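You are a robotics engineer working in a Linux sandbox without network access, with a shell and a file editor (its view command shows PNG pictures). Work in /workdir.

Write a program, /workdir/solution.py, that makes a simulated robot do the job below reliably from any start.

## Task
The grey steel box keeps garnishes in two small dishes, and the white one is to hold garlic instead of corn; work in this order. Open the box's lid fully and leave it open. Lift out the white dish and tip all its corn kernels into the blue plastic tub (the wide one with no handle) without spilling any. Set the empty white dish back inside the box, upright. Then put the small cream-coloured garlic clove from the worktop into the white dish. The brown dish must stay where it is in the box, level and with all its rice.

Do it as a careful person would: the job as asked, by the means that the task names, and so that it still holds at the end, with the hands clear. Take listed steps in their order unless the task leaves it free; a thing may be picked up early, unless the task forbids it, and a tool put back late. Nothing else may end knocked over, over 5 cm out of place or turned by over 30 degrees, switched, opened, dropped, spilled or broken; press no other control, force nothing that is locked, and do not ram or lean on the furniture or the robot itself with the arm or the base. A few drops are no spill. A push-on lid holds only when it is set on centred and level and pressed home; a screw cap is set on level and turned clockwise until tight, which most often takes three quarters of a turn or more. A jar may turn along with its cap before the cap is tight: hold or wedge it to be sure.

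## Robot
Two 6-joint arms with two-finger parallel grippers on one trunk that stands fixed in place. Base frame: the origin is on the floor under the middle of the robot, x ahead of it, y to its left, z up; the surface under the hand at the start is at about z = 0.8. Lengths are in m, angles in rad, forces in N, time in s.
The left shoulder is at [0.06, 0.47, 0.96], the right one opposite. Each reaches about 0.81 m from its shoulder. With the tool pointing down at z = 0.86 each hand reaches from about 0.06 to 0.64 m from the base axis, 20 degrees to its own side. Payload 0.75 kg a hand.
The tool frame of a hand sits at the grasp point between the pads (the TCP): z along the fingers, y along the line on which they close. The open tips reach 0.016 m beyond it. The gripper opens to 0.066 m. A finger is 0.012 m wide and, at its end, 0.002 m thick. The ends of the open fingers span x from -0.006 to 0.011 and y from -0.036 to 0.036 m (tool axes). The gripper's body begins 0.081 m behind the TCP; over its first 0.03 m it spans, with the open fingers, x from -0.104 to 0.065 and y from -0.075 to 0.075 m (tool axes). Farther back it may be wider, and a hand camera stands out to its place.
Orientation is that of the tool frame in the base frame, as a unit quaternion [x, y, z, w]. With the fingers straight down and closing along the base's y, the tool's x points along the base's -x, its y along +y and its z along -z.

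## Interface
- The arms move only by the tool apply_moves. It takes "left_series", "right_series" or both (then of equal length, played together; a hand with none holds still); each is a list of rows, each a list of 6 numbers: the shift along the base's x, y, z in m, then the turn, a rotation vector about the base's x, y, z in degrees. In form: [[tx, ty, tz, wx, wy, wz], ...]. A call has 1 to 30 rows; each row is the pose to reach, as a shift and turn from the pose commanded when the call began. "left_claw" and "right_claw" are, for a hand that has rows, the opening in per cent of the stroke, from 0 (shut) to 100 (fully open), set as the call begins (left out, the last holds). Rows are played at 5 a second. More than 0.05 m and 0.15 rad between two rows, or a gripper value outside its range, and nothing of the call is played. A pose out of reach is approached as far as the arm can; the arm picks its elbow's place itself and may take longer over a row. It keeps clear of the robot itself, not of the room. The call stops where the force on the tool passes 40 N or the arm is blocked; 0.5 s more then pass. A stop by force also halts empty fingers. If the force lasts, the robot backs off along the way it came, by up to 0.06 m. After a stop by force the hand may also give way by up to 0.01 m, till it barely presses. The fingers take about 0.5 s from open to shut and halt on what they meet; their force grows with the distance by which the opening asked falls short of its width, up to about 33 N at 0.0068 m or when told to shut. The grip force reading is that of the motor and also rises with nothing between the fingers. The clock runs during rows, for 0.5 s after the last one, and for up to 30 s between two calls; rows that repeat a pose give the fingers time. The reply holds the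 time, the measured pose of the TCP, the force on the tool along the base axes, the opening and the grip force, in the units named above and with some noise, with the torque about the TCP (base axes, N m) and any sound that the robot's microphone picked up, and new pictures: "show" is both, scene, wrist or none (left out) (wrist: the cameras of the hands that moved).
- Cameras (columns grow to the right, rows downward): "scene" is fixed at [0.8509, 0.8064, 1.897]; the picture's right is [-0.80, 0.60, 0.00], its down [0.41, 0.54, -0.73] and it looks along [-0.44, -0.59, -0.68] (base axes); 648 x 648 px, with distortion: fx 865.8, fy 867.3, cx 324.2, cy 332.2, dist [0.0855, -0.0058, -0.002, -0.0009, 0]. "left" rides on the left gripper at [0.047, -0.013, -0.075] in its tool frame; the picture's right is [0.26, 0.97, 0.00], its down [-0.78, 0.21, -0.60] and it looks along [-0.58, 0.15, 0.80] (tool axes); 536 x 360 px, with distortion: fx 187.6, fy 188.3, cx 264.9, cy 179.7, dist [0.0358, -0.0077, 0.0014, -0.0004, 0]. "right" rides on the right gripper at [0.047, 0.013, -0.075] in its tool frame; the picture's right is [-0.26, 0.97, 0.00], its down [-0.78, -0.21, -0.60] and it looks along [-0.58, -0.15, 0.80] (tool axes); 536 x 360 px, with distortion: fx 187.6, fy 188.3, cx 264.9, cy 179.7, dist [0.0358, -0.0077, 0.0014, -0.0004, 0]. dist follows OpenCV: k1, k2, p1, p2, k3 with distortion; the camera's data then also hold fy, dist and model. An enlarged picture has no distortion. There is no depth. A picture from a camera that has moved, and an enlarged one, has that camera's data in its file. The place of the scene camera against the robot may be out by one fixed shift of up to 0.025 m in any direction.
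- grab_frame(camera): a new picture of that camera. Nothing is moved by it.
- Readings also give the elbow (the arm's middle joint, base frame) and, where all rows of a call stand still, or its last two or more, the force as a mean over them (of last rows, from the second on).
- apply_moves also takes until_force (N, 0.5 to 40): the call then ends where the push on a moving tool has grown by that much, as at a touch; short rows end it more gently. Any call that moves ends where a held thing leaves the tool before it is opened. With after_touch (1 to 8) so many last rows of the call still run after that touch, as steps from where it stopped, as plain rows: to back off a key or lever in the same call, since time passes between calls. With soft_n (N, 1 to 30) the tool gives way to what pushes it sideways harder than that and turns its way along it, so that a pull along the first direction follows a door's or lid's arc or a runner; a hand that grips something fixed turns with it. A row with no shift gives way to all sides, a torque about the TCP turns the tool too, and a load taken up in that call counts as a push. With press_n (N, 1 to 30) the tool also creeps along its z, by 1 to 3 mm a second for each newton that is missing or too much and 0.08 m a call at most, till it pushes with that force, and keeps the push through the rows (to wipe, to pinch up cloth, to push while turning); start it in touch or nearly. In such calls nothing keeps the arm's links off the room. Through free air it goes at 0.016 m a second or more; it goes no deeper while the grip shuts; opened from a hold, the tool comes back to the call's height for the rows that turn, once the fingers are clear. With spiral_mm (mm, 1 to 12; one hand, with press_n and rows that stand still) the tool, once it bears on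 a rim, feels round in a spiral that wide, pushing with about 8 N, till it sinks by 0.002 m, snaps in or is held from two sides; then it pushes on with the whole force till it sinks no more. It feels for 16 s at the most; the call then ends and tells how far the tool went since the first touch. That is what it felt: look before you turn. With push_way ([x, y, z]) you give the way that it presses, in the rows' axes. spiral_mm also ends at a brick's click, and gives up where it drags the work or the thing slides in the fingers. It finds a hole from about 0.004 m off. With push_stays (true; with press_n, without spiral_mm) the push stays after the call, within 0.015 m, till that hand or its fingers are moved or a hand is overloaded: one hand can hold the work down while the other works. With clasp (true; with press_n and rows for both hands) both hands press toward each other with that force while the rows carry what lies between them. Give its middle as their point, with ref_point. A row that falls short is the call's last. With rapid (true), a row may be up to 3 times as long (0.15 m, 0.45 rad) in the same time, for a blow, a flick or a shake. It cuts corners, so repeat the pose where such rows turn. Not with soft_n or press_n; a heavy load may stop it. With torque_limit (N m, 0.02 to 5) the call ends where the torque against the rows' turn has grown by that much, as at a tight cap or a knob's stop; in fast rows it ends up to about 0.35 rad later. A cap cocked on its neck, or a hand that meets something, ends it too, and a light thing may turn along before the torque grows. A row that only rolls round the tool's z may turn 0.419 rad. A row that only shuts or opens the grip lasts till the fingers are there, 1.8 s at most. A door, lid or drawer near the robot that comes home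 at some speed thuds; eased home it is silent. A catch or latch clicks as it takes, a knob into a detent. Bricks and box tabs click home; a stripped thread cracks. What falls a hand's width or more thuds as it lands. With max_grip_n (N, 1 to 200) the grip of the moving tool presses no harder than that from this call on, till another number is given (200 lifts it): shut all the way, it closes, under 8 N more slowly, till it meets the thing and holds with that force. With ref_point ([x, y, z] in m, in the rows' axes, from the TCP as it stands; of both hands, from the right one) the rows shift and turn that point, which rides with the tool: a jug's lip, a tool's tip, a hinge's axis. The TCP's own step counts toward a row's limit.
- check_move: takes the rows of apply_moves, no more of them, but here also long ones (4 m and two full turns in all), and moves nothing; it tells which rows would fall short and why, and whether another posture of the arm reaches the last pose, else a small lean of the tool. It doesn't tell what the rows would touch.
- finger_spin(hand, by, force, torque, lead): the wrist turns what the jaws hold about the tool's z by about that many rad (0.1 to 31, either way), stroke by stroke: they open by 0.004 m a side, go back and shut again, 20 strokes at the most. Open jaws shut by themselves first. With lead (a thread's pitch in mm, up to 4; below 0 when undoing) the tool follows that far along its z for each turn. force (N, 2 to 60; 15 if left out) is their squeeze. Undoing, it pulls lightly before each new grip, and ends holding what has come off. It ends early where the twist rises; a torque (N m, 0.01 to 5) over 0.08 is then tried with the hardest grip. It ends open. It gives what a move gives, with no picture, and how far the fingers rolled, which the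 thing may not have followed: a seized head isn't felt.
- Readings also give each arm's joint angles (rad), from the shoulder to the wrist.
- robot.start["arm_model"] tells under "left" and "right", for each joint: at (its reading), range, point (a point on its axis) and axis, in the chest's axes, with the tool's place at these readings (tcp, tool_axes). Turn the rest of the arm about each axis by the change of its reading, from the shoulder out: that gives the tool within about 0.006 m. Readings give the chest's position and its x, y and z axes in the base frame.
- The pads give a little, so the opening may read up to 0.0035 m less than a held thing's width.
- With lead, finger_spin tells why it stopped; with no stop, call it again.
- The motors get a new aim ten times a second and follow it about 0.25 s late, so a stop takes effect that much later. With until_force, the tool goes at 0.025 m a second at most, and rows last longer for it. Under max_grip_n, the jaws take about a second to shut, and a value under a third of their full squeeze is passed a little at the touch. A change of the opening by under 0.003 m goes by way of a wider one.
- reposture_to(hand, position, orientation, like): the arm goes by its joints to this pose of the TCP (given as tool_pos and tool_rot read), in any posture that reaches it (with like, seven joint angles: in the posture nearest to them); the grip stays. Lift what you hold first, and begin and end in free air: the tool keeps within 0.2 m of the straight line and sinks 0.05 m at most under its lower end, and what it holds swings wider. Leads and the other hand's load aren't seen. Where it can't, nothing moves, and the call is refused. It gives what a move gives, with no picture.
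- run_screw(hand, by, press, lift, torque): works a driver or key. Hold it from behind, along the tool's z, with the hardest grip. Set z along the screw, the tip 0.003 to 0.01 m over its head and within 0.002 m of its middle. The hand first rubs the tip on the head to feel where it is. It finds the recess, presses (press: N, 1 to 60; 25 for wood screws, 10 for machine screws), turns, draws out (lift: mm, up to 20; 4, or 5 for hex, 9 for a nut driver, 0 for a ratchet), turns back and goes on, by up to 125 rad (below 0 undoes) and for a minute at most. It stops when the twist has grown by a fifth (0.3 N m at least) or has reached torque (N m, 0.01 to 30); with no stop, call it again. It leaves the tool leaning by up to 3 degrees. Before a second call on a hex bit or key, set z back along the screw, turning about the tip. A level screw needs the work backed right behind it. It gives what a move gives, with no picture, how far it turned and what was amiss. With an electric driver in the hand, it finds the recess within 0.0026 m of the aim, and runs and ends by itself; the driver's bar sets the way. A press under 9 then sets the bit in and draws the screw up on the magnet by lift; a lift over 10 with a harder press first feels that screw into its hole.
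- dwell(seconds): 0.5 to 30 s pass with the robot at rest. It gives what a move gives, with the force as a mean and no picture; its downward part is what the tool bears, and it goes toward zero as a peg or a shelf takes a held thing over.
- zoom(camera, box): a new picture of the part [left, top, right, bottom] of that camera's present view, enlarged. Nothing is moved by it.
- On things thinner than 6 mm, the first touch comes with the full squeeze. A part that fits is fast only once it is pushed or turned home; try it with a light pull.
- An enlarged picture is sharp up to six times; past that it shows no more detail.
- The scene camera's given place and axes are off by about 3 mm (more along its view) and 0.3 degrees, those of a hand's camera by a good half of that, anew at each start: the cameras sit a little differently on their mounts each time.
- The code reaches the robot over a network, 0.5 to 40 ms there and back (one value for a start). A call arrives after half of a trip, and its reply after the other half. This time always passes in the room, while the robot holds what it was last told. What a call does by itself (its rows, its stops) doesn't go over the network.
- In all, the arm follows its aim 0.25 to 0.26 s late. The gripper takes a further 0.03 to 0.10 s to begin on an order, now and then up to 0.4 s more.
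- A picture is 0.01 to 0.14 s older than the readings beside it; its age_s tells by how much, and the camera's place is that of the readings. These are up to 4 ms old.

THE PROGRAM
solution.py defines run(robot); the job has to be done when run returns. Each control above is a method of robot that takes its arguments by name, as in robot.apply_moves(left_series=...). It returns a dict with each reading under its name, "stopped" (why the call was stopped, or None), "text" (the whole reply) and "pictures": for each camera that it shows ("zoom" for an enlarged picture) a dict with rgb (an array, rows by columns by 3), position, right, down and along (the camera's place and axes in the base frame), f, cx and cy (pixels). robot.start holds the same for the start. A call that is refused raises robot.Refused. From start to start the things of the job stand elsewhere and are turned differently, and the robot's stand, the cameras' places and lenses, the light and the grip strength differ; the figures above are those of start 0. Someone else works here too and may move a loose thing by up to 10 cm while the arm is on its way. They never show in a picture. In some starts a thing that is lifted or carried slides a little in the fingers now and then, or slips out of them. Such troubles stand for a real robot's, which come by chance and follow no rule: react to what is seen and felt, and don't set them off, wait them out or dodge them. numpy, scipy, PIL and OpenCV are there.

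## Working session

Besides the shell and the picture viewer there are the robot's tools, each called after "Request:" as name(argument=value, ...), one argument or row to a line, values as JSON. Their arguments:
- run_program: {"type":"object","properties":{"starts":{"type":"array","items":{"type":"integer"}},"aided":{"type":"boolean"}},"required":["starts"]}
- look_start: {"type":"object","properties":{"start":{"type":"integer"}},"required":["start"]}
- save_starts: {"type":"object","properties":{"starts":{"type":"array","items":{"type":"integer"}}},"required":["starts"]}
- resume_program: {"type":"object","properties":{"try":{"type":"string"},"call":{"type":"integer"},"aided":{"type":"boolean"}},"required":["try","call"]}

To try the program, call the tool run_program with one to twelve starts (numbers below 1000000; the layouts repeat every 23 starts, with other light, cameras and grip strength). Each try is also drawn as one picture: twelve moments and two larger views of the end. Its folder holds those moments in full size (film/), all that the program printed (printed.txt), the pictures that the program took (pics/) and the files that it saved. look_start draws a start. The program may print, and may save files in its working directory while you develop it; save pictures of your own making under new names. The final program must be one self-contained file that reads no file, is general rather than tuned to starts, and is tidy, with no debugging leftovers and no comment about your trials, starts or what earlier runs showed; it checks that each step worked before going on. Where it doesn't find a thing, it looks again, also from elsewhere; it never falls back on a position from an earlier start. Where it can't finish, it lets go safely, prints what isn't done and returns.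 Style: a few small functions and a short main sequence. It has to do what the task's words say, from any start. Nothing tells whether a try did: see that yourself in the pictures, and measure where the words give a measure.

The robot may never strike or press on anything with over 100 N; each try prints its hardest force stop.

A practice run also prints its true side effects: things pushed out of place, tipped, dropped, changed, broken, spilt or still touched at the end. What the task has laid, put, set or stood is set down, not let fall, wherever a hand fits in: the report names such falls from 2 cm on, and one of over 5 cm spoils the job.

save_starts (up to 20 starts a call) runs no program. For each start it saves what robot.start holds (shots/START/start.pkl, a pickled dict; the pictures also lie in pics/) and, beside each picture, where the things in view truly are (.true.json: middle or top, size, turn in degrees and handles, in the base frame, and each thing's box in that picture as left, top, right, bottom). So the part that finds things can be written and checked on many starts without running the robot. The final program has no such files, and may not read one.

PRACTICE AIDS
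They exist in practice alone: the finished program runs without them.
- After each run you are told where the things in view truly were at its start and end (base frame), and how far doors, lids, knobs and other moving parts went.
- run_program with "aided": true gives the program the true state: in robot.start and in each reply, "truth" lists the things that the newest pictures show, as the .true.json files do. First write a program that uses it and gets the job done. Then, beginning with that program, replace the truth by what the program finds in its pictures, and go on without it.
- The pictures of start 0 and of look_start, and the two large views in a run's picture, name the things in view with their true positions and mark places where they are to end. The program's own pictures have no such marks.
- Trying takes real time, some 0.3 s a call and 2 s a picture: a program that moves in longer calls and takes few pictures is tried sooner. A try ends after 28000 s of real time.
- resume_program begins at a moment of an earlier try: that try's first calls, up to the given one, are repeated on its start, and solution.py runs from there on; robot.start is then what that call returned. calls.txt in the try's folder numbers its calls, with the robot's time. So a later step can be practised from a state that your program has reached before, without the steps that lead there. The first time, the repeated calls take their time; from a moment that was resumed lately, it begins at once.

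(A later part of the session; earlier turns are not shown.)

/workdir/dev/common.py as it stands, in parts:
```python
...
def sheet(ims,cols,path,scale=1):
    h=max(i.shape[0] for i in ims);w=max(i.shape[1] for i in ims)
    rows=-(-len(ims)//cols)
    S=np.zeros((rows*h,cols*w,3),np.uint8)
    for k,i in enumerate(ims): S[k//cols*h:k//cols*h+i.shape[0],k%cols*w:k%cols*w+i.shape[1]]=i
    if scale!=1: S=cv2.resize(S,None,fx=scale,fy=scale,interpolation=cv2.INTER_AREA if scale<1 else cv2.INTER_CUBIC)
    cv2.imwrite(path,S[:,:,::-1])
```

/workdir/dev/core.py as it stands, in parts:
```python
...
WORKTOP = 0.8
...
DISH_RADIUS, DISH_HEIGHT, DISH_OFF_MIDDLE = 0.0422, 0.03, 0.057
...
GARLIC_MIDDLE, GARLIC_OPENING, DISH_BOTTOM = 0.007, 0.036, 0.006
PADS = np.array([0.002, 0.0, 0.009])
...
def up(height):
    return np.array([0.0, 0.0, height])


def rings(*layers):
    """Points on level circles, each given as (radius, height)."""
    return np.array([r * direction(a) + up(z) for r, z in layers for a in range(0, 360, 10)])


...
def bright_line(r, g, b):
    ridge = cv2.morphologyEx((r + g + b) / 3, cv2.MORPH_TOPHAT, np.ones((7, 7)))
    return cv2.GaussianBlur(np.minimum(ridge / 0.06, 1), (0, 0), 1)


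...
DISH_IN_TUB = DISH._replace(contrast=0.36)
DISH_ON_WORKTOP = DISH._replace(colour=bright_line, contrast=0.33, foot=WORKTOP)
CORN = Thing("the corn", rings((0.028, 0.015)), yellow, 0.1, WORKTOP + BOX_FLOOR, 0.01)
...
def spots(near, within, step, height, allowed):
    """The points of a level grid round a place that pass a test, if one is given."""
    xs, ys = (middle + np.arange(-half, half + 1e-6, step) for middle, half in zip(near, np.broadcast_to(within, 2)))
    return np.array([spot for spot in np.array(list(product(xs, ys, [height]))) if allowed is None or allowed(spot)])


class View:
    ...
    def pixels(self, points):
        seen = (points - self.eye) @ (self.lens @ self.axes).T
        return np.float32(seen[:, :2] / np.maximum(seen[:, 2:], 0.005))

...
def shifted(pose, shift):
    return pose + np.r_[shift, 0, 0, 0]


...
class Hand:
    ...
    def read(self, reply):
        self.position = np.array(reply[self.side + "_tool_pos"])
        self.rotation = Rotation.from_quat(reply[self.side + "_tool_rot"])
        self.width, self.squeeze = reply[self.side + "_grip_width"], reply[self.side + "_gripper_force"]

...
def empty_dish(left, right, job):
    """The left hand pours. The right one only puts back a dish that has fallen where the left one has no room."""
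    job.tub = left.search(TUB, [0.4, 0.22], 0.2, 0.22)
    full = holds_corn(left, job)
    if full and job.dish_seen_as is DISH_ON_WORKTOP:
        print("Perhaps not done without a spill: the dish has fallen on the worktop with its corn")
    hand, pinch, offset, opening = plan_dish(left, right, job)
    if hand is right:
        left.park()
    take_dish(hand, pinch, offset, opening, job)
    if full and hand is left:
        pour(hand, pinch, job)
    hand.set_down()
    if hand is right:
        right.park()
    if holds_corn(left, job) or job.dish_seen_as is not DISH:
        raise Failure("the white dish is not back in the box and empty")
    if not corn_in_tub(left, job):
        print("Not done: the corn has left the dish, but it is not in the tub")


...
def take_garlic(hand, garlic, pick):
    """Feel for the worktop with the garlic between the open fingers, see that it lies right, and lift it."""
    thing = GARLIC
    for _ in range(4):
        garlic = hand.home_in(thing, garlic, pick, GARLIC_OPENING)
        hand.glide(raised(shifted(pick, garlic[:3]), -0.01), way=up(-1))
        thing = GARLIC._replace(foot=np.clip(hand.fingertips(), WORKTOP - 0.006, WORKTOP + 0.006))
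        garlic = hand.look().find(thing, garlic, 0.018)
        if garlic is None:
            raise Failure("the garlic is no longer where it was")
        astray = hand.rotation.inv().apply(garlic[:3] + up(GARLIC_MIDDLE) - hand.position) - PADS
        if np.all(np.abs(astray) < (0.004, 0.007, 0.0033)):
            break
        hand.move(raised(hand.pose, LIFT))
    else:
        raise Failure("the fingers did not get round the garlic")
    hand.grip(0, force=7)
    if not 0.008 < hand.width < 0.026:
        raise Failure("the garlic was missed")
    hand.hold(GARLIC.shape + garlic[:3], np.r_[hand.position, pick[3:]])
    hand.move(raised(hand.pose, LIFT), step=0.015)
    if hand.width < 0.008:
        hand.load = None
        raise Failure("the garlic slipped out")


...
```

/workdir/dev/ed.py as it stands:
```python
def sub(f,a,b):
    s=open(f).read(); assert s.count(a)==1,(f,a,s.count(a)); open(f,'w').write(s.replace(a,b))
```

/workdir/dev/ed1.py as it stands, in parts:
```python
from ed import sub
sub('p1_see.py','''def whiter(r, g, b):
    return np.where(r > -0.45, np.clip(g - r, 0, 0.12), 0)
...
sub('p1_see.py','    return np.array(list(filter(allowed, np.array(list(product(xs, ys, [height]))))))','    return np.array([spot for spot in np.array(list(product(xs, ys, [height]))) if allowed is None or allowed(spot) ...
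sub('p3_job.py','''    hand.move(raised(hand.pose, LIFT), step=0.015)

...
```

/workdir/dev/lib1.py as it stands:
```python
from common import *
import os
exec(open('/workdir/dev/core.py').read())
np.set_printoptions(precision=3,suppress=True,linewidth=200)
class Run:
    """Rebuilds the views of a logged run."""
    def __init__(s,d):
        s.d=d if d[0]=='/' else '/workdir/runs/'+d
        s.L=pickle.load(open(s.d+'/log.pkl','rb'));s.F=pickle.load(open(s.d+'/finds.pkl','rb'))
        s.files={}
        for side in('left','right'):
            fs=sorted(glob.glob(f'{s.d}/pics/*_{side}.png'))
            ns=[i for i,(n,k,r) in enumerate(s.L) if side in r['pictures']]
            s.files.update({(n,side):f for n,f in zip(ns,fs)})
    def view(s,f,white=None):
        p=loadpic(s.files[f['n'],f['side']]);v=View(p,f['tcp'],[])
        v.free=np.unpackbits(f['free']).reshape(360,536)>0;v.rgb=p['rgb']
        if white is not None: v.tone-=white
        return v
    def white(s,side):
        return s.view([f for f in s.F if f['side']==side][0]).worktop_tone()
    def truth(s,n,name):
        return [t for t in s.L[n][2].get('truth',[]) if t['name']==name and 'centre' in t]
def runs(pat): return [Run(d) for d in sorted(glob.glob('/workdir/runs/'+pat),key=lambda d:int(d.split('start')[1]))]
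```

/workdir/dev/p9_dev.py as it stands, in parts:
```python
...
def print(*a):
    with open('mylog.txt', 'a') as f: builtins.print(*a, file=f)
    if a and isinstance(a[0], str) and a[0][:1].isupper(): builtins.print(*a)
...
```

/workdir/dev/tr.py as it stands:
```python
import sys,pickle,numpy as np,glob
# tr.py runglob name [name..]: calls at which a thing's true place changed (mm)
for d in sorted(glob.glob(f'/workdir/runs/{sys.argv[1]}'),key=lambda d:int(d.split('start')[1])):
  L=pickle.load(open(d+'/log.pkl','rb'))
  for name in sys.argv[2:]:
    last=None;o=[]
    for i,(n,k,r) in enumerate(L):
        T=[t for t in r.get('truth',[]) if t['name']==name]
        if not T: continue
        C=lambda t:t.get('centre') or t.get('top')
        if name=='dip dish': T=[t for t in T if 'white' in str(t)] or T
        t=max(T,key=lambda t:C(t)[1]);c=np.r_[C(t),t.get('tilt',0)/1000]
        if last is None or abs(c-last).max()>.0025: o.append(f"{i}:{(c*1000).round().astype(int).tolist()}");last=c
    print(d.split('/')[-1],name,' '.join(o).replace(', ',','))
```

Request:
run_program(
  starts=[200,203,204,208,212,214,217,221],
  aided=true,
)

```text
start 200: the program ran to its end; ended at 272 s after 203 calls; force stops 0; side effects: none; picture: runs/042_start200/film.png
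truly, at the start (base frame, m): cash box lid middle [0.429, -0.12, 0.873], turned to -0.0 degrees (shut 0.0, open 100.0); plastic tub middle [0.434, 0.171, 0.845], turned -60.0 degrees; garlic clove middle [0.303, -0.099, 0.807], turned -74.0 degrees; cash box hook middle [0.331, -0.131, 0.834], turned to 80.0 degrees (shut 0.0, open 80.0); cash box middle [0.43, -0.12, 0.832], turned -90.0 degrees; press lever middle [0.65, -0.1, 0.997], turned to 115.0 degrees (shut -14.0, open 115.0); kitchen scale tare button middle [0.544, 0.365, 0.819], slid to -0.0 (shut 0.0, open 0.002)
truly, at the end (base frame, m): cash box lid middle [0.542, -0.121, 0.953], turned to 100.0 degrees (shut 0.0, open 100.0); dip dish middle [0.437, -0.053, 0.819], turned -77.0 degrees; plastic tub middle [0.434, 0.171, 0.845], turned -60.0 degrees; cash box top [0.429, -0.122, 0.804], turned -90.0 degrees; garlic clove middle [0.435, -0.057, 0.818], turned 24.0 degrees; dip dish middle [0.429, -0.182, 0.819], turned -90.0 degrees; cash box hook middle [0.329, -0.133, 0.834], turned to 80.0 degrees (shut 0.0, open 80.0); plastic cup middle [0.57, -0.45, 0.854], turned -90.0 degrees; cash box middle [0.429, -0.122, 0.832], turned -90.0 degrees; press plate middle [0.647, 0.215, 0.933], turned to 105.0 degrees (shut 0.0, open 105.0); enamel mug middle [0.57, -0.59, 0.84], turned -70.0 degrees
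truly, parts that move: cash box lid turns from 0 (shut) to 100 (open) degrees: -0 at the start, -0 to 100 on the way, 100 at the end; cash box hook turns from 0 (shut) to 80 (open) degrees: 80 at the start, 80 to 80 on the way, 80 at the end; press lever turns from -14 (shut) to 115 (open) degrees: 115 at the start, 115 to 115 on the way, 115 at the end; kitchen scale tare button slides from 0 (shut) to 2 (open) mm: -0 at the start, -0 to -0 on the way, -0 at the end; press plate turns from 0 (shut) to 105 (open) degrees: 105 at the start, 105 to 105 on the way, 105 at the end
Placed [0.3662 0.0744 0.8   ]
Trouble: practice

start 203: the program ran to its end; ended at 277 s after 205 calls; force stops 0; side effects: none; picture: runs/042_start203/film.png
truly, at the start (base frame, m): cash box lid middle [0.429, -0.07, 0.873], turned to -0.0 degrees (shut 0.0, open 100.0); plastic tub middle [0.321, 0.278, 0.845], turned 100.0 degrees; garlic clove middle [0.267, 0.057, 0.807], turned -158.0 degrees; cash box hook middle [0.331, -0.081, 0.834], turned to 80.0 degrees (shut 0.0, open 80.0); cash box middle [0.43, -0.07, 0.832], turned -90.0 degrees; press lever middle [0.65, -0.05, 0.997], turned to 115.0 degrees (shut -14.0, open 115.0)
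truly, at the end (base frame, m): cash box lid middle [0.549, -0.068, 0.953], turned to 100.0 degrees (shut 0.0, open 100.0); dip dish middle [0.432, -0.012, 0.819], turned -102.0 degrees; plastic tub middle [0.321, 0.278, 0.845], turned 100.0 degrees; cash box top [0.436, -0.068, 0.804], turned -90.0 degrees; garlic clove middle [0.428, -0.011, 0.818], turned -140.0 degrees; dip dish middle [0.435, -0.128, 0.819], turned -90.0 degrees; plastic cup middle [0.57, -0.4, 0.854], turned -90.0 degrees; press plate middle [0.647, 0.265, 0.933], turned to 105.0 degrees (shut 0.0, open 105.0); enamel mug middle [0.57, -0.54, 0.84], turned -70.0 degrees; cash box hook middle [0.336, -0.079, 0.834], turned to 80.0 degrees (shut 0.0, open 80.0); cash box middle [0.436, -0.068, 0.832], turned -90.0 degrees; kitchen scale middle [0.63, 0.47, 0.809], turned -90.0 degrees
truly, parts that move: cash box lid turns from 0 (shut) to 100 (open) degrees: -0 at the start, -0 to 100 on the way, 100 at the end; cash box hook turns from 0 (shut) to 80 (open) degrees: 80 at the start, 80 to 80 on the way, 80 at the end; press lever turns from -14 (shut) to 115 (open) degrees: 115 at the start, 115 to 115 on the way, 115 at the end; press plate turns from 0 (shut) to 105 (open) degrees: 105 at the start, 105 to 105 on the way, 105 at the end; kitchen scale tare button slides from 0 (shut) to 2 (open) mm: -0 at the start, -0 to -0 on the way, -0 at the end
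Placed [0.4145 0.1212 0.8   ]
Trouble: practice
Perhaps not done without a spill: the dish has fallen on the worktop with its corn

start 204: the program ran to its end; ended at 261 s after 205 calls; force stops 0; side effects: none; picture: runs/042_start204/film.png
truly, at the start (base frame, m): cash box lid middle [0.429, -0.02, 0.873], turned to -0.0 degrees (shut 0.0, open 100.0); plastic tub middle [0.458, 0.303, 0.845], turned -170.0 degrees; garlic clove middle [0.271, 0.045, 0.807], turned 113.0 degrees; cash box hook middle [0.331, -0.031, 0.834], turned to 80.0 degrees (shut 0.0, open 80.0); cash box middle [0.43, -0.02, 0.832], turned -90.0 degrees; press lever middle [0.65, 0.0, 0.997], turned to 115.0 degrees (shut -14.0, open 115.0); press plate middle [0.647, 0.315, 0.933], turned to 105.0 degrees (shut 0.0, open 105.0)
truly, at the end (base frame, m): cash box lid middle [0.547, -0.017, 0.953], turned to 100.0 degrees (shut 0.0, open 100.0); dip dish middle [0.428, 0.029, 0.819], turned -98.0 degrees; plastic tub middle [0.458, 0.303, 0.845], turned -170.0 degrees; cash box top [0.434, -0.017, 0.804], turned -90.0 degrees; garlic clove middle [0.434, 0.019, 0.818], turned 74.0 degrees; dip dish middle [0.434, -0.077, 0.819], turned -90.0 degrees; plastic cup middle [0.57, -0.35, 0.854], turned -90.0 degrees; press plate middle [0.647, 0.315, 0.933], turned to 105.0 degrees (shut 0.0, open 105.0); cash box hook middle [0.335, -0.028, 0.834], turned to 80.0 degrees (shut 0.0, open 80.0)
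truly, parts that move: cash box lid turns from 0 (shut) to 100 (open) degrees: -0 at the start, -0 to 100 on the way, 100 at the end; cash box hook turns from 0 (shut) to 80 (open) degrees: 80 at the start, 80 to 80 on the way, 80 at the end; press lever turns from -14 (shut) to 115 (open) degrees: 115 at the start, 115 to 115 on the way, 115 at the end; press plate turns from 0 (shut) to 105 (open) degrees: 105 at the start, 105 to 105 on the way, 105 at the end
Placed [0.3601 0.1949 0.8   ]
Trouble: practice
Perhaps not done without a spill: the dish has fallen on the worktop with its corn

start 208: the program ran to its end; ended at 374 s after 275 calls; force stops 0; side effects: spilled 4 ml or g; spilled 4 ml, and the words allow no drop; something was spilt; picture: runs/042_start208/film.png
truly, at the start (base frame, m): cash box lid middle [0.429, -0.12, 0.873], turned to -0.0 degrees (shut 0.0, open 100.0); plastic tub middle [0.337, 0.235, 0.845], turned -77.0 degrees; garlic clove middle [0.278, -0.071, 0.807], turned 143.0 degrees; cash box hook middle [0.331, -0.131, 0.834], turned to 80.0 degrees (shut 0.0, open 80.0); cash box middle [0.43, -0.12, 0.832], turned -90.0 degrees; press lever middle [0.65, -0.1, 0.997], turned to 115.0 degrees (shut -14.0, open 115.0); press plate middle [0.647, 0.215, 0.933], turned to 105.0 degrees (shut 0.0, open 105.0)
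truly, at the end (base frame, m): cash box lid middle [0.548, -0.121, 0.953], turned to 100.0 degrees (shut 0.0, open 100.0); dip dish middle [0.425, -0.066, 0.819], turned -113.0 degrees; plastic tub middle [0.337, 0.235, 0.845], turned -77.0 degrees; cash box top [0.435, -0.121, 0.804], turned -90.0 degrees; garlic clove middle [0.427, -0.069, 0.818], turned -176.0 degrees; dip dish middle [0.434, -0.181, 0.819], turned -90.0 degrees; cash box hook middle [0.336, -0.131, 0.834], turned to 80.0 degrees (shut 0.0, open 80.0); plastic cup middle [0.57, -0.45, 0.854], turned -90.0 degrees; cash box middle [0.435, -0.121, 0.832], turned -90.0 degrees; press plate middle [0.647, 0.215, 0.933], turned to 105.0 degrees (shut 0.0, open 105.0); enamel mug middle [0.57, -0.59, 0.84], turned -70.0 degrees
truly, parts that move: cash box lid turns from 0 (shut) to 100 (open) degrees: -0 at the start, -0 to 100 on the way, 100 at the end; cash box hook turns from 0 (shut) to 80 (open) degrees: 80 at the start, 80 to 80 on the way, 80 at the end; press lever turns from -14 (shut) to 115 (open) degrees: 115 at the start, 115 to 115 on the way, 115 at the end; press plate turns from 0 (shut) to 105 (open) degrees: 105 at the start, 105 to 105 on the way, 105 at the end; kitchen scale tare button slides from 0 (shut) to 2 (open) mm: -0 at the start, -0 to -0 on the way, -0 at the end
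Placed [0.4656 0.0645 0.8   ]
Trouble: practice
Perhaps not done without a spill: the dish has fallen on the worktop with its corn
Trouble: what the left hand held slipped out
Perhaps not done without a spill: the dish has fallen on the worktop with its corn
Trouble: the garlic is no longer where it was

start 212: the program ran to its end; ended at 465 s after 364 calls; force stops 0; side effects: none; picture: runs/042_start212/film.png
truly, at the start (base frame, m): cash box lid middle [0.429, -0.12, 0.873], turned to -0.0 degrees (shut 0.0, open 100.0); plastic tub middle [0.36, 0.222, 0.845], turned -63.0 degrees; garlic clove middle [0.371, 0.034, 0.807], turned 38.0 degrees; cash box hook middle [0.331, -0.131, 0.834], turned to 80.0 degrees (shut 0.0, open 80.0); cash box middle [0.43, -0.12, 0.832], turned -90.0 degrees; press lever middle [0.65, -0.1, 0.997], turned to 115.0 degrees (shut -14.0, open 115.0); press plate middle [0.647, 0.215, 0.933], turned to 105.0 degrees (shut 0.0, open 105.0)
truly, at the end (base frame, m): cash box lid middle [0.551, -0.121, 0.953], turned to 100.0 degrees (shut 0.0, open 100.0); dip dish middle [0.425, -0.079, 0.819], turned -106.0 degrees; plastic tub middle [0.36, 0.221, 0.845], turned -64.0 degrees; cash box top [0.438, -0.118, 0.804], turned -91.0 degrees; garlic clove middle [0.432, -0.09, 0.818], turned 62.0 degrees; dip dish middle [0.436, -0.178, 0.819], turned -91.0 degrees; kitchen scale tare button middle [0.544, 0.365, 0.819], slid to -0.0 (shut 0.0, open 0.002); cash box hook middle [0.338, -0.126, 0.834], turned to 80.0 degrees (shut 0.0, open 80.0); plastic cup middle [0.57, -0.45, 0.854], turned -90.0 degrees; cash box middle [0.438, -0.118, 0.832], turned -91.0 degrees; press plate middle [0.647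, 0.215, 0.933], turned to 105.0 degrees (shut 0.0, open 105.0); enamel mug middle [0.57, -0.59, 0.84], turned -70.0 degrees; kitchen scale middle [0.63, 0.42, 0.809], turned -90.0 degrees
truly, parts that move: cash box lid turns from 0 (shut) to 100 (open) degrees: -0 at the start, -0 to 100 on the way, 100 at the end; cash box hook turns from 0 (shut) to 80 (open) degrees: 80 at the start, 80 to 80 on the way, 80 at the end; press lever turns from -14 (shut) to 115 (open) degrees: 115 at the start, 115 to 115 on the way, 115 at the end; press plate turns from 0 (shut) to 105 (open) degrees: 105 at the start, 105 to 105 on the way, 105 at the end; kitchen scale tare button slides from 0 (shut) to 2 (open) mm: -0 at the start, -0 to -0 on the way, -0 at the end
Placed [0.3758 0.0895 0.8   ]
Trouble: practice
Perhaps not done without a spill: the dish has fallen on the worktop with its corn
Trouble: the white dish is no longer where it was
Perhaps not done without a spill: the dish has fallen on the worktop with its corn
Trouble: the white dish is no longer where it was
Perhaps not done without a spill: the dish has fallen on the worktop with its corn
Trouble: the white dish is no longer where it was
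Perhaps not done without a spill: the dish has fallen on the worktop with its corn
Trouble: the white dish is no longer where it was
Perhaps not done without a spill: the dish has fallen on the worktop with its corn
Trouble: the white dish is no longer where it was
Perhaps not done without a spill: the dish has fallen on the worktop with its corn
Trouble: the white dish is no longer where it was
Perhaps not done without a spill: the dish has fallen on the worktop with its corn

start 214: the program ran to its end; ended at 325 s after 245 calls; force stops 0; side effects: none; picture: runs/042_start214/film.png
truly, at the start (base frame, m): cash box lid middle [0.429, -0.07, 0.873], turned to -0.0 degrees (shut 0.0, open 100.0); plastic tub middle [0.308, 0.249, 0.845], turned -85.0 degrees; garlic clove middle [0.278, 0.128, 0.807], turned -91.0 degrees; cash box hook middle [0.331, -0.081, 0.834], turned to 80.0 degrees (shut 0.0, open 80.0); cash box middle [0.43, -0.07, 0.832], turned -90.0 degrees; press lever middle [0.65, -0.05, 0.997], turned to 115.0 degrees (shut -14.0, open 115.0)
truly, at the end (base frame, m): cash box lid middle [0.554, -0.069, 0.953], turned to 100.0 degrees (shut 0.0, open 100.0); dip dish middle [0.441, -0.012, 0.819], turned -81.0 degrees; plastic tub middle [0.308, 0.249, 0.845], turned -85.0 degrees; cash box top [0.441, -0.07, 0.804], turned -90.0 degrees; garlic clove middle [0.442, -0.016, 0.818], turned 160.0 degrees; dip dish middle [0.44, -0.13, 0.819], turned -90.0 degrees; plastic cup middle [0.57, -0.4, 0.854], turned -90.0 degrees; kitchen scale tare button middle [0.544, 0.415, 0.819], slid to -0.0 (shut 0.0, open 0.002); press plate middle [0.647, 0.265, 0.933], turned to 105.0 degrees (shut 0.0, open 105.0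); cash box hook middle [0.342, -0.081, 0.834], turned to 80.0 degrees (shut 0.0, open 80.0); kitchen scale middle [0.63, 0.47, 0.809], turned -90.0 degrees; cash box middle [0.441, -0.07, 0.832], turned -90.0 degrees
truly, parts that move: cash box lid turns from 0 (shut) to 100 (open) degrees: -0 at the start, -0 to 100 on the way, 100 at the end; cash box hook turns from 0 (shut) to 80 (open) degrees: 80 at the start, 80 to 80 on the way, 80 at the end; press lever turns from -14 (shut) to 115 (open) degrees: 115 at the start, 115 to 115 on the way, 115 at the end; press plate turns from 0 (shut) to 105 (open) degrees: 105 at the start, 105 to 105 on the way, 105 at the end; kitchen scale tare button slides from 0 (shut) to 2 (open) mm: -0 at the start, -0 to -0 on the way, -0 at the end
Placed [0.3585 0.1133 0.8   ]
Trouble: practice
Perhaps not done without a spill: the dish has fallen on the worktop with its corn
Trouble: the garlic slipped out

start 217: the program ran to its end; ended at 465 s after 397 calls; force stops 0; side effects: none; picture: runs/042_start217/film.png
truly, at the start (base frame, m): cash box lid middle [0.429, -0.17, 0.873], turned to -0.0 degrees (shut 0.0, open 100.0); plastic tub middle [0.451, 0.193, 0.845], turned -93.0 degrees; garlic clove middle [0.253, 0.08, 0.807], turned -1.0 degrees; cash box hook middle [0.331, -0.181, 0.834], turned to 80.0 degrees (shut 0.0, open 80.0); cash box middle [0.43, -0.17, 0.832], turned -90.0 degrees; press lever middle [0.65, -0.15, 0.997], turned to 115.0 degrees (shut -14.0, open 115.0); press plate middle [0.647, 0.165, 0.933], turned to 105.0 degrees (shut 0.0, open 105.0)
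truly, at the end (base frame, m): cash box lid middle [0.543, -0.171, 0.953], turned to 100.0 degrees (shut 0.0, open 100.0); dip dish middle [0.442, -0.1, 0.819], turned -98.0 degrees; plastic tub middle [0.451, 0.193, 0.845], turned -93.0 degrees; cash box top [0.429, -0.171, 0.804], turned -90.0 degrees; garlic clove middle [0.443, -0.1, 0.818], turned -83.0 degrees; dip dish middle [0.429, -0.231, 0.819], turned -90.0 degrees; cash box hook middle [0.33, -0.181, 0.834], turned to 80.0 degrees (shut 0.0, open 80.0); cash box middle [0.429, -0.171, 0.832], turned -90.0 degrees; plastic cup middle [0.57, -0.5, 0.854], turned -90.0 degrees; press lever middle [0.65, -0.15, 0.997], turned to 115.0 degrees (shut -14.0, open 115.0); kitchen scale middle [0.63, 0.37, 0.809], turned -90.0 degrees; press plate middle [0.647, 0.165, 0.933], turned to 105.0 degrees (shut 0.0, open 105.0); enamel mug middle [0.57, -0.64, 0.84], turned -70.0 degrees
truly, parts that move: cash box lid turns from 0 (shut) to 100 (open) degrees: -0 at the start, -0 to 100 on the way, 100 at the end; cash box hook turns from 0 (shut) to 80 (open) degrees: 80 at the start, 80 to 80 on the way, 80 at the end; press lever turns from -14 (shut) to 115 (open) degrees: 115 at the start, 115 to 115 on the way, 115 at the end; press plate turns from 0 (shut) to 105 (open) degrees: 105 at the start, 105 to 105 on the way, 105 at the end; kitchen scale tare button slides from 0 (shut) to 2 (open) mm: -0 at the start, -0 to -0 on the way, -0 at the end
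Placed [0.3678 0.0516 0.8   ]
Trouble: practice
Trouble: the fingers did not get round the garlic

start 221: the program ran to its end; ended at 335 s after 284 calls; force stops 0; side effects: none; picture: runs/042_start221/film.png
truly, at the start (base frame, m): cash box lid middle [0.479, -0.12, 0.873], turned to -0.0 degrees (shut 0.0, open 100.0); plastic tub middle [0.414, 0.251, 0.845], turned 60.0 degrees; garlic clove middle [0.34, 0.011, 0.807], turned 62.0 degrees; cash box hook middle [0.381, -0.131, 0.834], turned to 80.0 degrees (shut 0.0, open 80.0); cash box middle [0.48, -0.12, 0.832], turned -90.0 degrees; press lever middle [0.7, -0.1, 0.997], turned to 115.0 degrees (shut -14.0, open 115.0)
truly, at the end (base frame, m): cash box lid middle [0.596, -0.121, 0.953], turned to 100.0 degrees (shut 0.0, open 100.0); dip dish middle [0.462, -0.072, 0.819], turned -78.0 degrees; plastic tub middle [0.414, 0.251, 0.845], turned 60.0 degrees; garlic clove middle [0.467, -0.071, 0.818], turned 132.0 degrees; dip dish middle [0.482, -0.181, 0.819], turned -90.0 degrees; cash box hook middle [0.384, -0.131, 0.834], turned to 80.0 degrees (shut 0.0, open 80.0); plastic cup middle [0.62, -0.45, 0.854], turned -90.0 degrees; kitchen scale tare button middle [0.594, 0.365, 0.819], slid to -0.0 (shut 0.0, open 0.002); cash box middle [0.483, -0.121, 0.832], turned -90.0 degrees
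truly, parts that move: cash box lid turns from 0 (shut) to 100 (open) degrees: -0 at the start, -0 to 100 on the way, 100 at the end; cash box hook turns from 0 (shut) to 80 (open) degrees: 80 at the start, 80 to 80 on the way, 80 at the end; press lever turns from -14 (shut) to 115 (open) degrees: 115 at the start, 115 to 115 on the way, 115 at the end; kitchen scale tare button slides from 0 (shut) to 2 (open) mm: -0 at the start, -0 to -0 on the way, -0 at the end; press plate turns from 0 (shut) to 105 (open) degrees: 105 at the start, 105 to 105 on the way, 105 at the end
Placed [0.4589 0.0631 0.8   ]
Trouble: practice
```

```bash
cd /workdir/dev; cp final_038.py ../solution.py; sed -n '/Trouble: practice/,$p' ../runs/042_start212/mylog.txt | grep 'see.*white\|Trouble\|left.,' | head -12 | cut -c1-190; echo; sed -n '/best the garlic/,$p' ../runs/042_start217/mylog.txt | grep 'see.*garlic\|glide\|best\|Trouble' | head -22 | cut -c1-150; python tr.py 042_start208 'dip dish' | cut -c200-900
```

```text
Trouble: practice
  see 85 l the white dish None vs truth None None
  see 87 l the white dish None vs truth None None
  see 89 l the white dish [0.3835 0.1101 0.8    0.    ] vs truth [12.5 15.1  0. ] None
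best the white dish 12.9 ['left', array([ -0.039,   0.011,   0.033, -69.537,  18.   ,  36.463]), array([ -0.04 ,   0.002,   0.033, -56.592,  18.   ,  36.463]), 0.034]
  see 92 l the white dish [0.3695 0.1121 0.8    0.    ] vs truth [-1.5 17.1  0. ] None
  see 99 l the white dish [0.3715 0.1021 0.8    0.    ] vs truth [0.5 7.1 0. ] None
  see 106 l the white dish None vs truth None None
Trouble: the white dish is no longer where it was
  see 113 l the white dish None vs truth None None
  see 115 l the white dish None vs truth None None
  see 117 l the white dish [0.3837 0.1098 0.8    0.    ] vs truth [12.7 14.8  0. ] None

best the garlic 69.7 ['right', array([  0.002,  -0.002,   0.016, 131.474,  30.   ,   0.   ]), array([-0.001, -0.001,  0.022, 59.206, 20.   ,  0.   ])]
  see 157 r the garlic [0.2477 0.0903 0.8    1.4737] vs truth [-5.3 10.3 -0. ] [0.0, 0.37, 0.06]
  see 160 r the garlic [ 0.2507  0.0916  0.8001 -0.8837] vs truth [-2.3 11.6  0.1] [0.0, 0.38, 0.07]
167 r glide [0.2691 0.0708 0.8592] err [-0.6 -1.8 -4. ] w 0.036 [[-1,-6,-7 1,2,2 2,3,4 1,0,-3 0,-1,2 -1,0,1 -1,-2,-4]]
  see 168 r the garlic [0.2504 0.0901 0.8002 4.5388] vs truth [-2.6 10.1  0.2] [0.0, 0.38, 0.08]
173 r glide [0.2615 0.0775 0.8403] err [ 0.8  0.3 -0.5] w 0.036 [[0,-1,-1 -1,0,1 -1,0,0 1,0,0 1,0,0]]
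  see 174 r the garlic [0.2505 0.0886 0.8001 4.7943] vs truth [-2.5  8.6  0.1] [0.0, 0.37, 0.08]
180 r glide [0.2523 0.0866 0.8059] err [ 0.4  2.1 15.4] w 0.0358 [[0,0,0 0,1,1 1,3,4 1,3,4 1,2,4 -3,-8,-13]]
  see 181 r the garlic [0.2523 0.0849 0.8031 8.9276] vs truth [-0.7  4.9  3.1] [0.0, 0.35, 0.05]
  see 184 r the garlic [0.2503 0.0926 0.8029 9.7963] vs truth [-2.7 12.6  2.9] [0.0, 0.37, 0.07]
191 r glide [0.2686 0.0718 0.862 ] err [-0.1  1.5 -0.2] w 0.0358 [[0,-4,-5 0,1,-1 1,1,1 2,2,2 -1,-1,-4 -1,-2,1 0,1,0]]
  see 192 r the garlic [0.2504 0.0894 0.8028 6.9557] vs truth [-2.6  9.4  2.8] [0.0, 0.38, 0.07]
197 r glide [0.2615 0.0768 0.8429] err [ 0.1 -1.1 -1.8] w 0.0358 [[1,0,-1 -1,0,2 0,0,0 0,-1,-1 0,-1,-2]]
  see 198 r the garlic [0.2514 0.0882 0.8028 4.2464] vs truth [-1.6  8.2  2.8] [0.0, 0.36, 0.06]
204 r glide [0.2532 0.0861 0.8086] err [ 1.6  3.6 13.6] w 0.036 [[-2,-1,0 -1,3,0 0,3,2 0,2,3 0,2,4 2,-6,-9]]
  see 205 r the garlic [0.2528 0.0844 0.8036 1.316 ] vs truth [-0.2  4.4  3.6] [0.0, 0.35, 0.05]
  see 208 r the garlic [0.2509 0.0921 0.8038 0.793 ] vs truth [-2.1 12.1  3.8] [0.0, 0.38, 0.07]
215 r glide [0.2693 0.0713 0.8628] err [-1.3 -1.   0.9] w 0.036 [[1,-4,-5 -2,0,-1 1,0,1 1,1,1 1,2,2 0,0,-2 -1,-1,1]]
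  see 216 r the garlic [0.2515 0.0885 0.8038 3.4377] vs truth [-1.5  8.5  3.8] [0.0, 0.38, 0.06]
221 r glide [0.2626 0.076  0.8439] err [-0.4 -1.4 -1.1] w 0.036 [[1,2,2 1,0,1 0,-1,0 -2,-1,-3 0,-1,-1]]
  see 222 r the garlic [0.2517 0.0866 0.8037 4.0272] vs truth [-1.3  6.6  3.7] [0.0, 0.37, 0.06]
228 r glide [0.2535 0.0845 0.8095] err [ 2.2  3.8 12.9] w 0.036 [[-1,-1,1 -1,1,-1 -1,1,1 0,3,4 1,3,3 0,-5,-7]]
823,8] 70:[463,63,818,7] 73:[464,62,816,3] 75:[462,63,815,0] 115:[387,83,815,0] 154:[385,91,926,6] 155:[336,246,958,17] 157:[324,215,953,78] 158:[330,246,957,121] 159:[334,246,965,18] 160:[432,-60,931,6] 161:[433,-63,901,6] 162:[433,-63,889,6] 163:[433,-63,877,6] 164:[433,-64,866,6] 165:[433,-64,854,6] 166:[432,-63,842,6] 167:[432,-63,833,6] 168:[433,-64,826,6] 169:[432,-63,822,6] 171:[433,-65,820,3] 173:[433,-66,819,0] 267:[429,-67,819,0] 268:[425,-66,819,0]
```

```bash
cd /workdir/dev; cat > w6.py <<'E'
from lib1 import *
def score(v,near,within,floor=.67):
    values=bright_line(*v.tone.transpose(2,0,1));c=spots(near,within,.002,WORKTOP,None)
    layers=np.float32(np.dstack([values*v.free,v.free]))
    def along(radius):
        ring=v.pixels(np.vstack(c[:,None]+rings((radius,DISH_HEIGHT))))
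        return cv2.remap(layers,ring.reshape(len(c),-1,2),None,cv2.INTER_LINEAR).mean(axis=1).T
    (a,w),(b,_)=along(DISH_RADIUS-.001),along(DISH_RADIUS+.006)
    s=(a-b)/np.maximum(w,floor);k=s.argmax();return c[k],s[k],w[k],a[k]/w[k],b[k]/w[k],values
ims=[]
for r in runs('042_start*'):
    o=[]
    for f in r.F:
        T=[t['centre'] for t in r.L[f['n']][2].get('truth',[]) if t['name']=='dip dish' and 'centre' in t and abs(t['centre'][2]-.815)<.0015]
        if f['thing']!='the white dish' or not T or np.ndim(f['within']) or abs(f['within']-.036)>1e-6: continue
        v=r.view(f,f['white']);c,s,w,a,b,val=score(v,f['near'],f['within']);o.append(f"{s:.2f}/{w:.2f}")
        if r.d[-3:]=='212' and f['n'] in(99,106):
            im=cv2.undistort(v.rgb,v.lens,np.array([0.0358,-0.0077,0.0014,-0.0004,0]));im[~v.free]//=2
            m=np.dstack([np.uint8(val*255)]*3)
            for p in v.pixels(rings((DISH_RADIUS-.001,DISH_HEIGHT))+c): cv2.circle(m,tuple(np.int32(p)),1,(255,0,0),-1)
            ims+=[im[:220,100:440],m[:220,100:440]]
    print(r.d[-3:],' '.join(o[:9]))
sheet(ims,4,'/tmp/a.png')
r=Run('042_start217')
for f in r.F:
    if f['thing']=='the garlic' and np.ndim(f['within'])==0 and abs(f['within']-.018)<1e-6 and f['tcp'][2]<.83 and f['r'] is not None:
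        rep=r.L[f['n']-1][2];R=Rotation.from_quat(rep[f['side']+'_tool_rot'])
        print(f['n'],((R.inv().apply(f['r'][:3]+up(GARLIC_MIDDLE)-f['tcp'])-PADS)*1000).round(1))
E
python w6.py
```

```text
200 0.41/1.00 0.47/0.72 0.48/0.75
203 0.62/0.89 0.73/0.76 0.73/0.75
204 0.64/0.89 0.60/0.78 0.59/0.75
208 0.61/0.89 0.65/0.78 0.62/0.72 0.57/0.94 0.71/0.78 0.66/0.75
212 0.39/0.94 0.33/0.75 0.31/0.75 0.42/0.97 0.34/0.77 0.33/0.75 0.42/0.99 0.33/0.75 0.33/0.72
214 0.73/0.89 0.77/0.75 0.76/0.72
217 0.75/1.00 0.66/0.81 0.56/0.78
221 0.43/1.00 0.50/0.78 0.51/0.78
181 [ 5.9  2.5 -0.5]
205 [ 6.2  4.7 -0.2]
229 [4.3 4.4 1.1]
255 [ 6.6  4.3 -0.2]
294 [ 6.   4.4 -0.4]
318 [4.7 3.7 0.4]
342 [5.3 5.1 0.5]
367 [1.8 1.  1.9]
```

View /tmp/a.png

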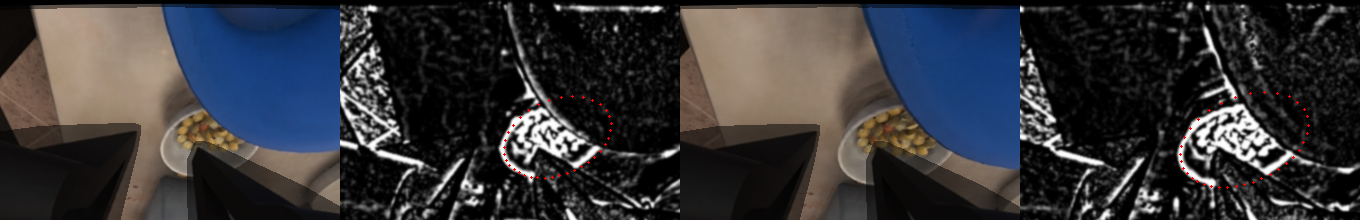

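```bash
cd /workdir/dev; cat > ed2.py <<'E'
from ed import sub
sub('p1_see.py','contrast=0.33, foot=WORKTOP','contrast=0.29, foot=WORKTOP')
sub('p3_job.py','''        astray = hand.rotation.inv().apply(garlic[:3] + up(GARLIC_MIDDLE) - hand.position) - PADS
        if np.all(np.abs(astray) < (0.004, 0.007, 0.0033)):
            break
''','''        astray = garlic[:3] + up(GARLIC_MIDDLE) - hand.position - hand.rotation.apply(PADS)
        if np.all(np.abs(hand.rotation.inv().apply(astray)) < (0.004, 0.007, 0.0033)):
            break
        pick = shifted(pick, np.clip(astray / 2, -0.003, 0.003) * [1, 1, 0])
''')
sub('p3_job.py','"Perhaps not done without a spill: the dish has fallen on the worktop with its corn"','"Warning: the full dish has fallen on the worktop, so some corn may lie spilt"')
E
python ed2.py; cat p1_see.py p2_hand.py p3_job.py > core.py; cp core.py core_043.py; cp core.py ../solution.py; cd ..; python -c "import ast;ast.parse(open('solution.py').read())"; awk 'length>120' solution.py; wc -l solution.py; grep -n -B3 '^# -----' solution.py | grep -c .; diff dev/final_038.py solution.py
```

```text
833 solution.py
39
94,95c94,96
< def whiter(r, g, b):
<     return np.where(r > -0.45, np.clip(g - r, 0, 0.12), 0)
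---
> def bright_line(r, g, b):
>     ridge = cv2.morphologyEx((r + g + b) / 3, cv2.MORPH_TOPHAT, np.ones((7, 7)))
>     return cv2.GaussianBlur(np.minimum(ridge / 0.06, 1), (0, 0), 1)
101a103,109
> def yellow_outside_tub(r, g, b):
>     tub = np.uint8(blue(r, g, b) > 0.3)
>     for outline in cv2.findContours(tub, cv2.RETR_EXTERNAL, cv2.CHAIN_APPROX_SIMPLE)[0]:
>         cv2.fillConvexPoly(tub, cv2.convexHull(outline), 1)
>     return yellow(r, g, b) * (1 - tub)
> 
> 
109c117
< DISH_ON_WORKTOP = DISH._replace(colour=whiter, contrast=0.035, foot=WORKTOP, height_slack=0.002)
---
> DISH_ON_WORKTOP = DISH._replace(colour=bright_line, contrast=0.29, foot=WORKTOP)
112c120,126
<                yellow, 0.18, WORKTOP, 0.006, 0.0007)
---
>                yellow_outside_tub, 0.18, WORKTOP, 0.006, 0.0007)
> 
> 
> def spots(near, within, step, height, allowed):
>     """The points of a level grid round a place that pass a test, if one is given."""
>     xs, ys = (middle + np.arange(-half, half + 1e-6, step) for middle, half in zip(near, np.broadcast_to(within, 2)))
>     return np.array([spot for spot in np.array(list(product(xs, ys, [height]))) if allowed is None or allowed(spot)])
195a210,221
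>     def find_rim(self, thing, values, candidates):
>         """Find a dish that has the worktop's colour by the bright line of its rim."""
>         layers = np.float32(np.dstack([values * self.free, self.free]))
> 
>         def along(radius):
>             ring = self.pixels(np.vstack(candidates[:, None] + rings((radius, DISH_HEIGHT))))
>             return cv2.remap(layers, ring.reshape(len(candidates), -1, 2), None, cv2.INTER_LINEAR).mean(axis=1).T
> 
>         (on_rim, in_view), (round_it, _) = along(DISH_RADIUS - 0.001), along(DISH_RADIUS + 0.006)
>         scores = (on_rim - round_it) / np.maximum(in_view, 0.67)
>         return np.r_[candidates[scores.argmax()], 0] if scores.max() > thing.contrast else None
> 
198a225,226
>         if thing is DISH_ON_WORKTOP:
>             return self.find_rim(thing, values, spots(near, within, 0.002, thing.foot, allowed))
201,202c229
<         for dx, dy in product(*[np.arange(-half, half + 1e-6, thing.step) for half in np.broadcast_to(within, 2)]):
<             spot = np.array([near[0] + dx, near[1] + dy, thing.foot])
---
>         for spot in spots(near, within, thing.step, thing.foot, allowed):
204c231
<             if means and means[0] - means[1] > best and (allowed is None or allowed(spot)):
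---
>             if means and means[0] - means[1] > best:
670a698,699
>     if full and job.dish_seen_as is DISH_ON_WORKTOP:
>         print("Warning: the full dish has fallen on the worktop, so some corn may lie spilt")
728,729c757,758
<         astray = hand.rotation.inv().apply(garlic[:3] + up(GARLIC_MIDDLE) - hand.position) - PADS
<         if np.all(np.abs(astray) < (0.004, 0.007, 0.0033)):
---
>         astray = garlic[:3] + up(GARLIC_MIDDLE) - hand.position - hand.rotation.apply(PADS)
>         if np.all(np.abs(hand.rotation.inv().apply(astray)) < (0.004, 0.007, 0.0033)):
730a760
>         pick = shifted(pick, np.clip(astray / 2, -0.003, 0.003) * [1, 1, 0])
738a769,771
>     if hand.width < 0.008:
>         hand.load = None
>         raise Failure("the garlic slipped out")
```

```bash
cd /workdir/dev; python - <<'E'
import re
s=open('p3_job.py').read()
if not s.startswith('\n\n'): open('p3_job.py','w').write('\n\n'+s.lstrip('\n'))
E
cat p1_see.py p2_hand.py p3_job.py > core.py; cp core.py core_043.py; cp core.py ../solution.py; cd ..; python - <<'E'
import re,ast
s=open('solution.py').read();ast.parse(s)
print([len(m.group(1)) for m in re.finditer(r'(\n+)# -----',s)], '\n\n\n\n' in s, 'open(' in s)
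names=re.findall(r'^def (\w+)|^    def (\w+)|^([A-Z_]+)\b',s,re.M)
print([n for t in names for n in t if n and len(re.findall(r'\b'+n+r'\b',s))<2])
E
```

```text
[3, 3, 3, 3, 3, 3, 3, 3] False True
['run']
```

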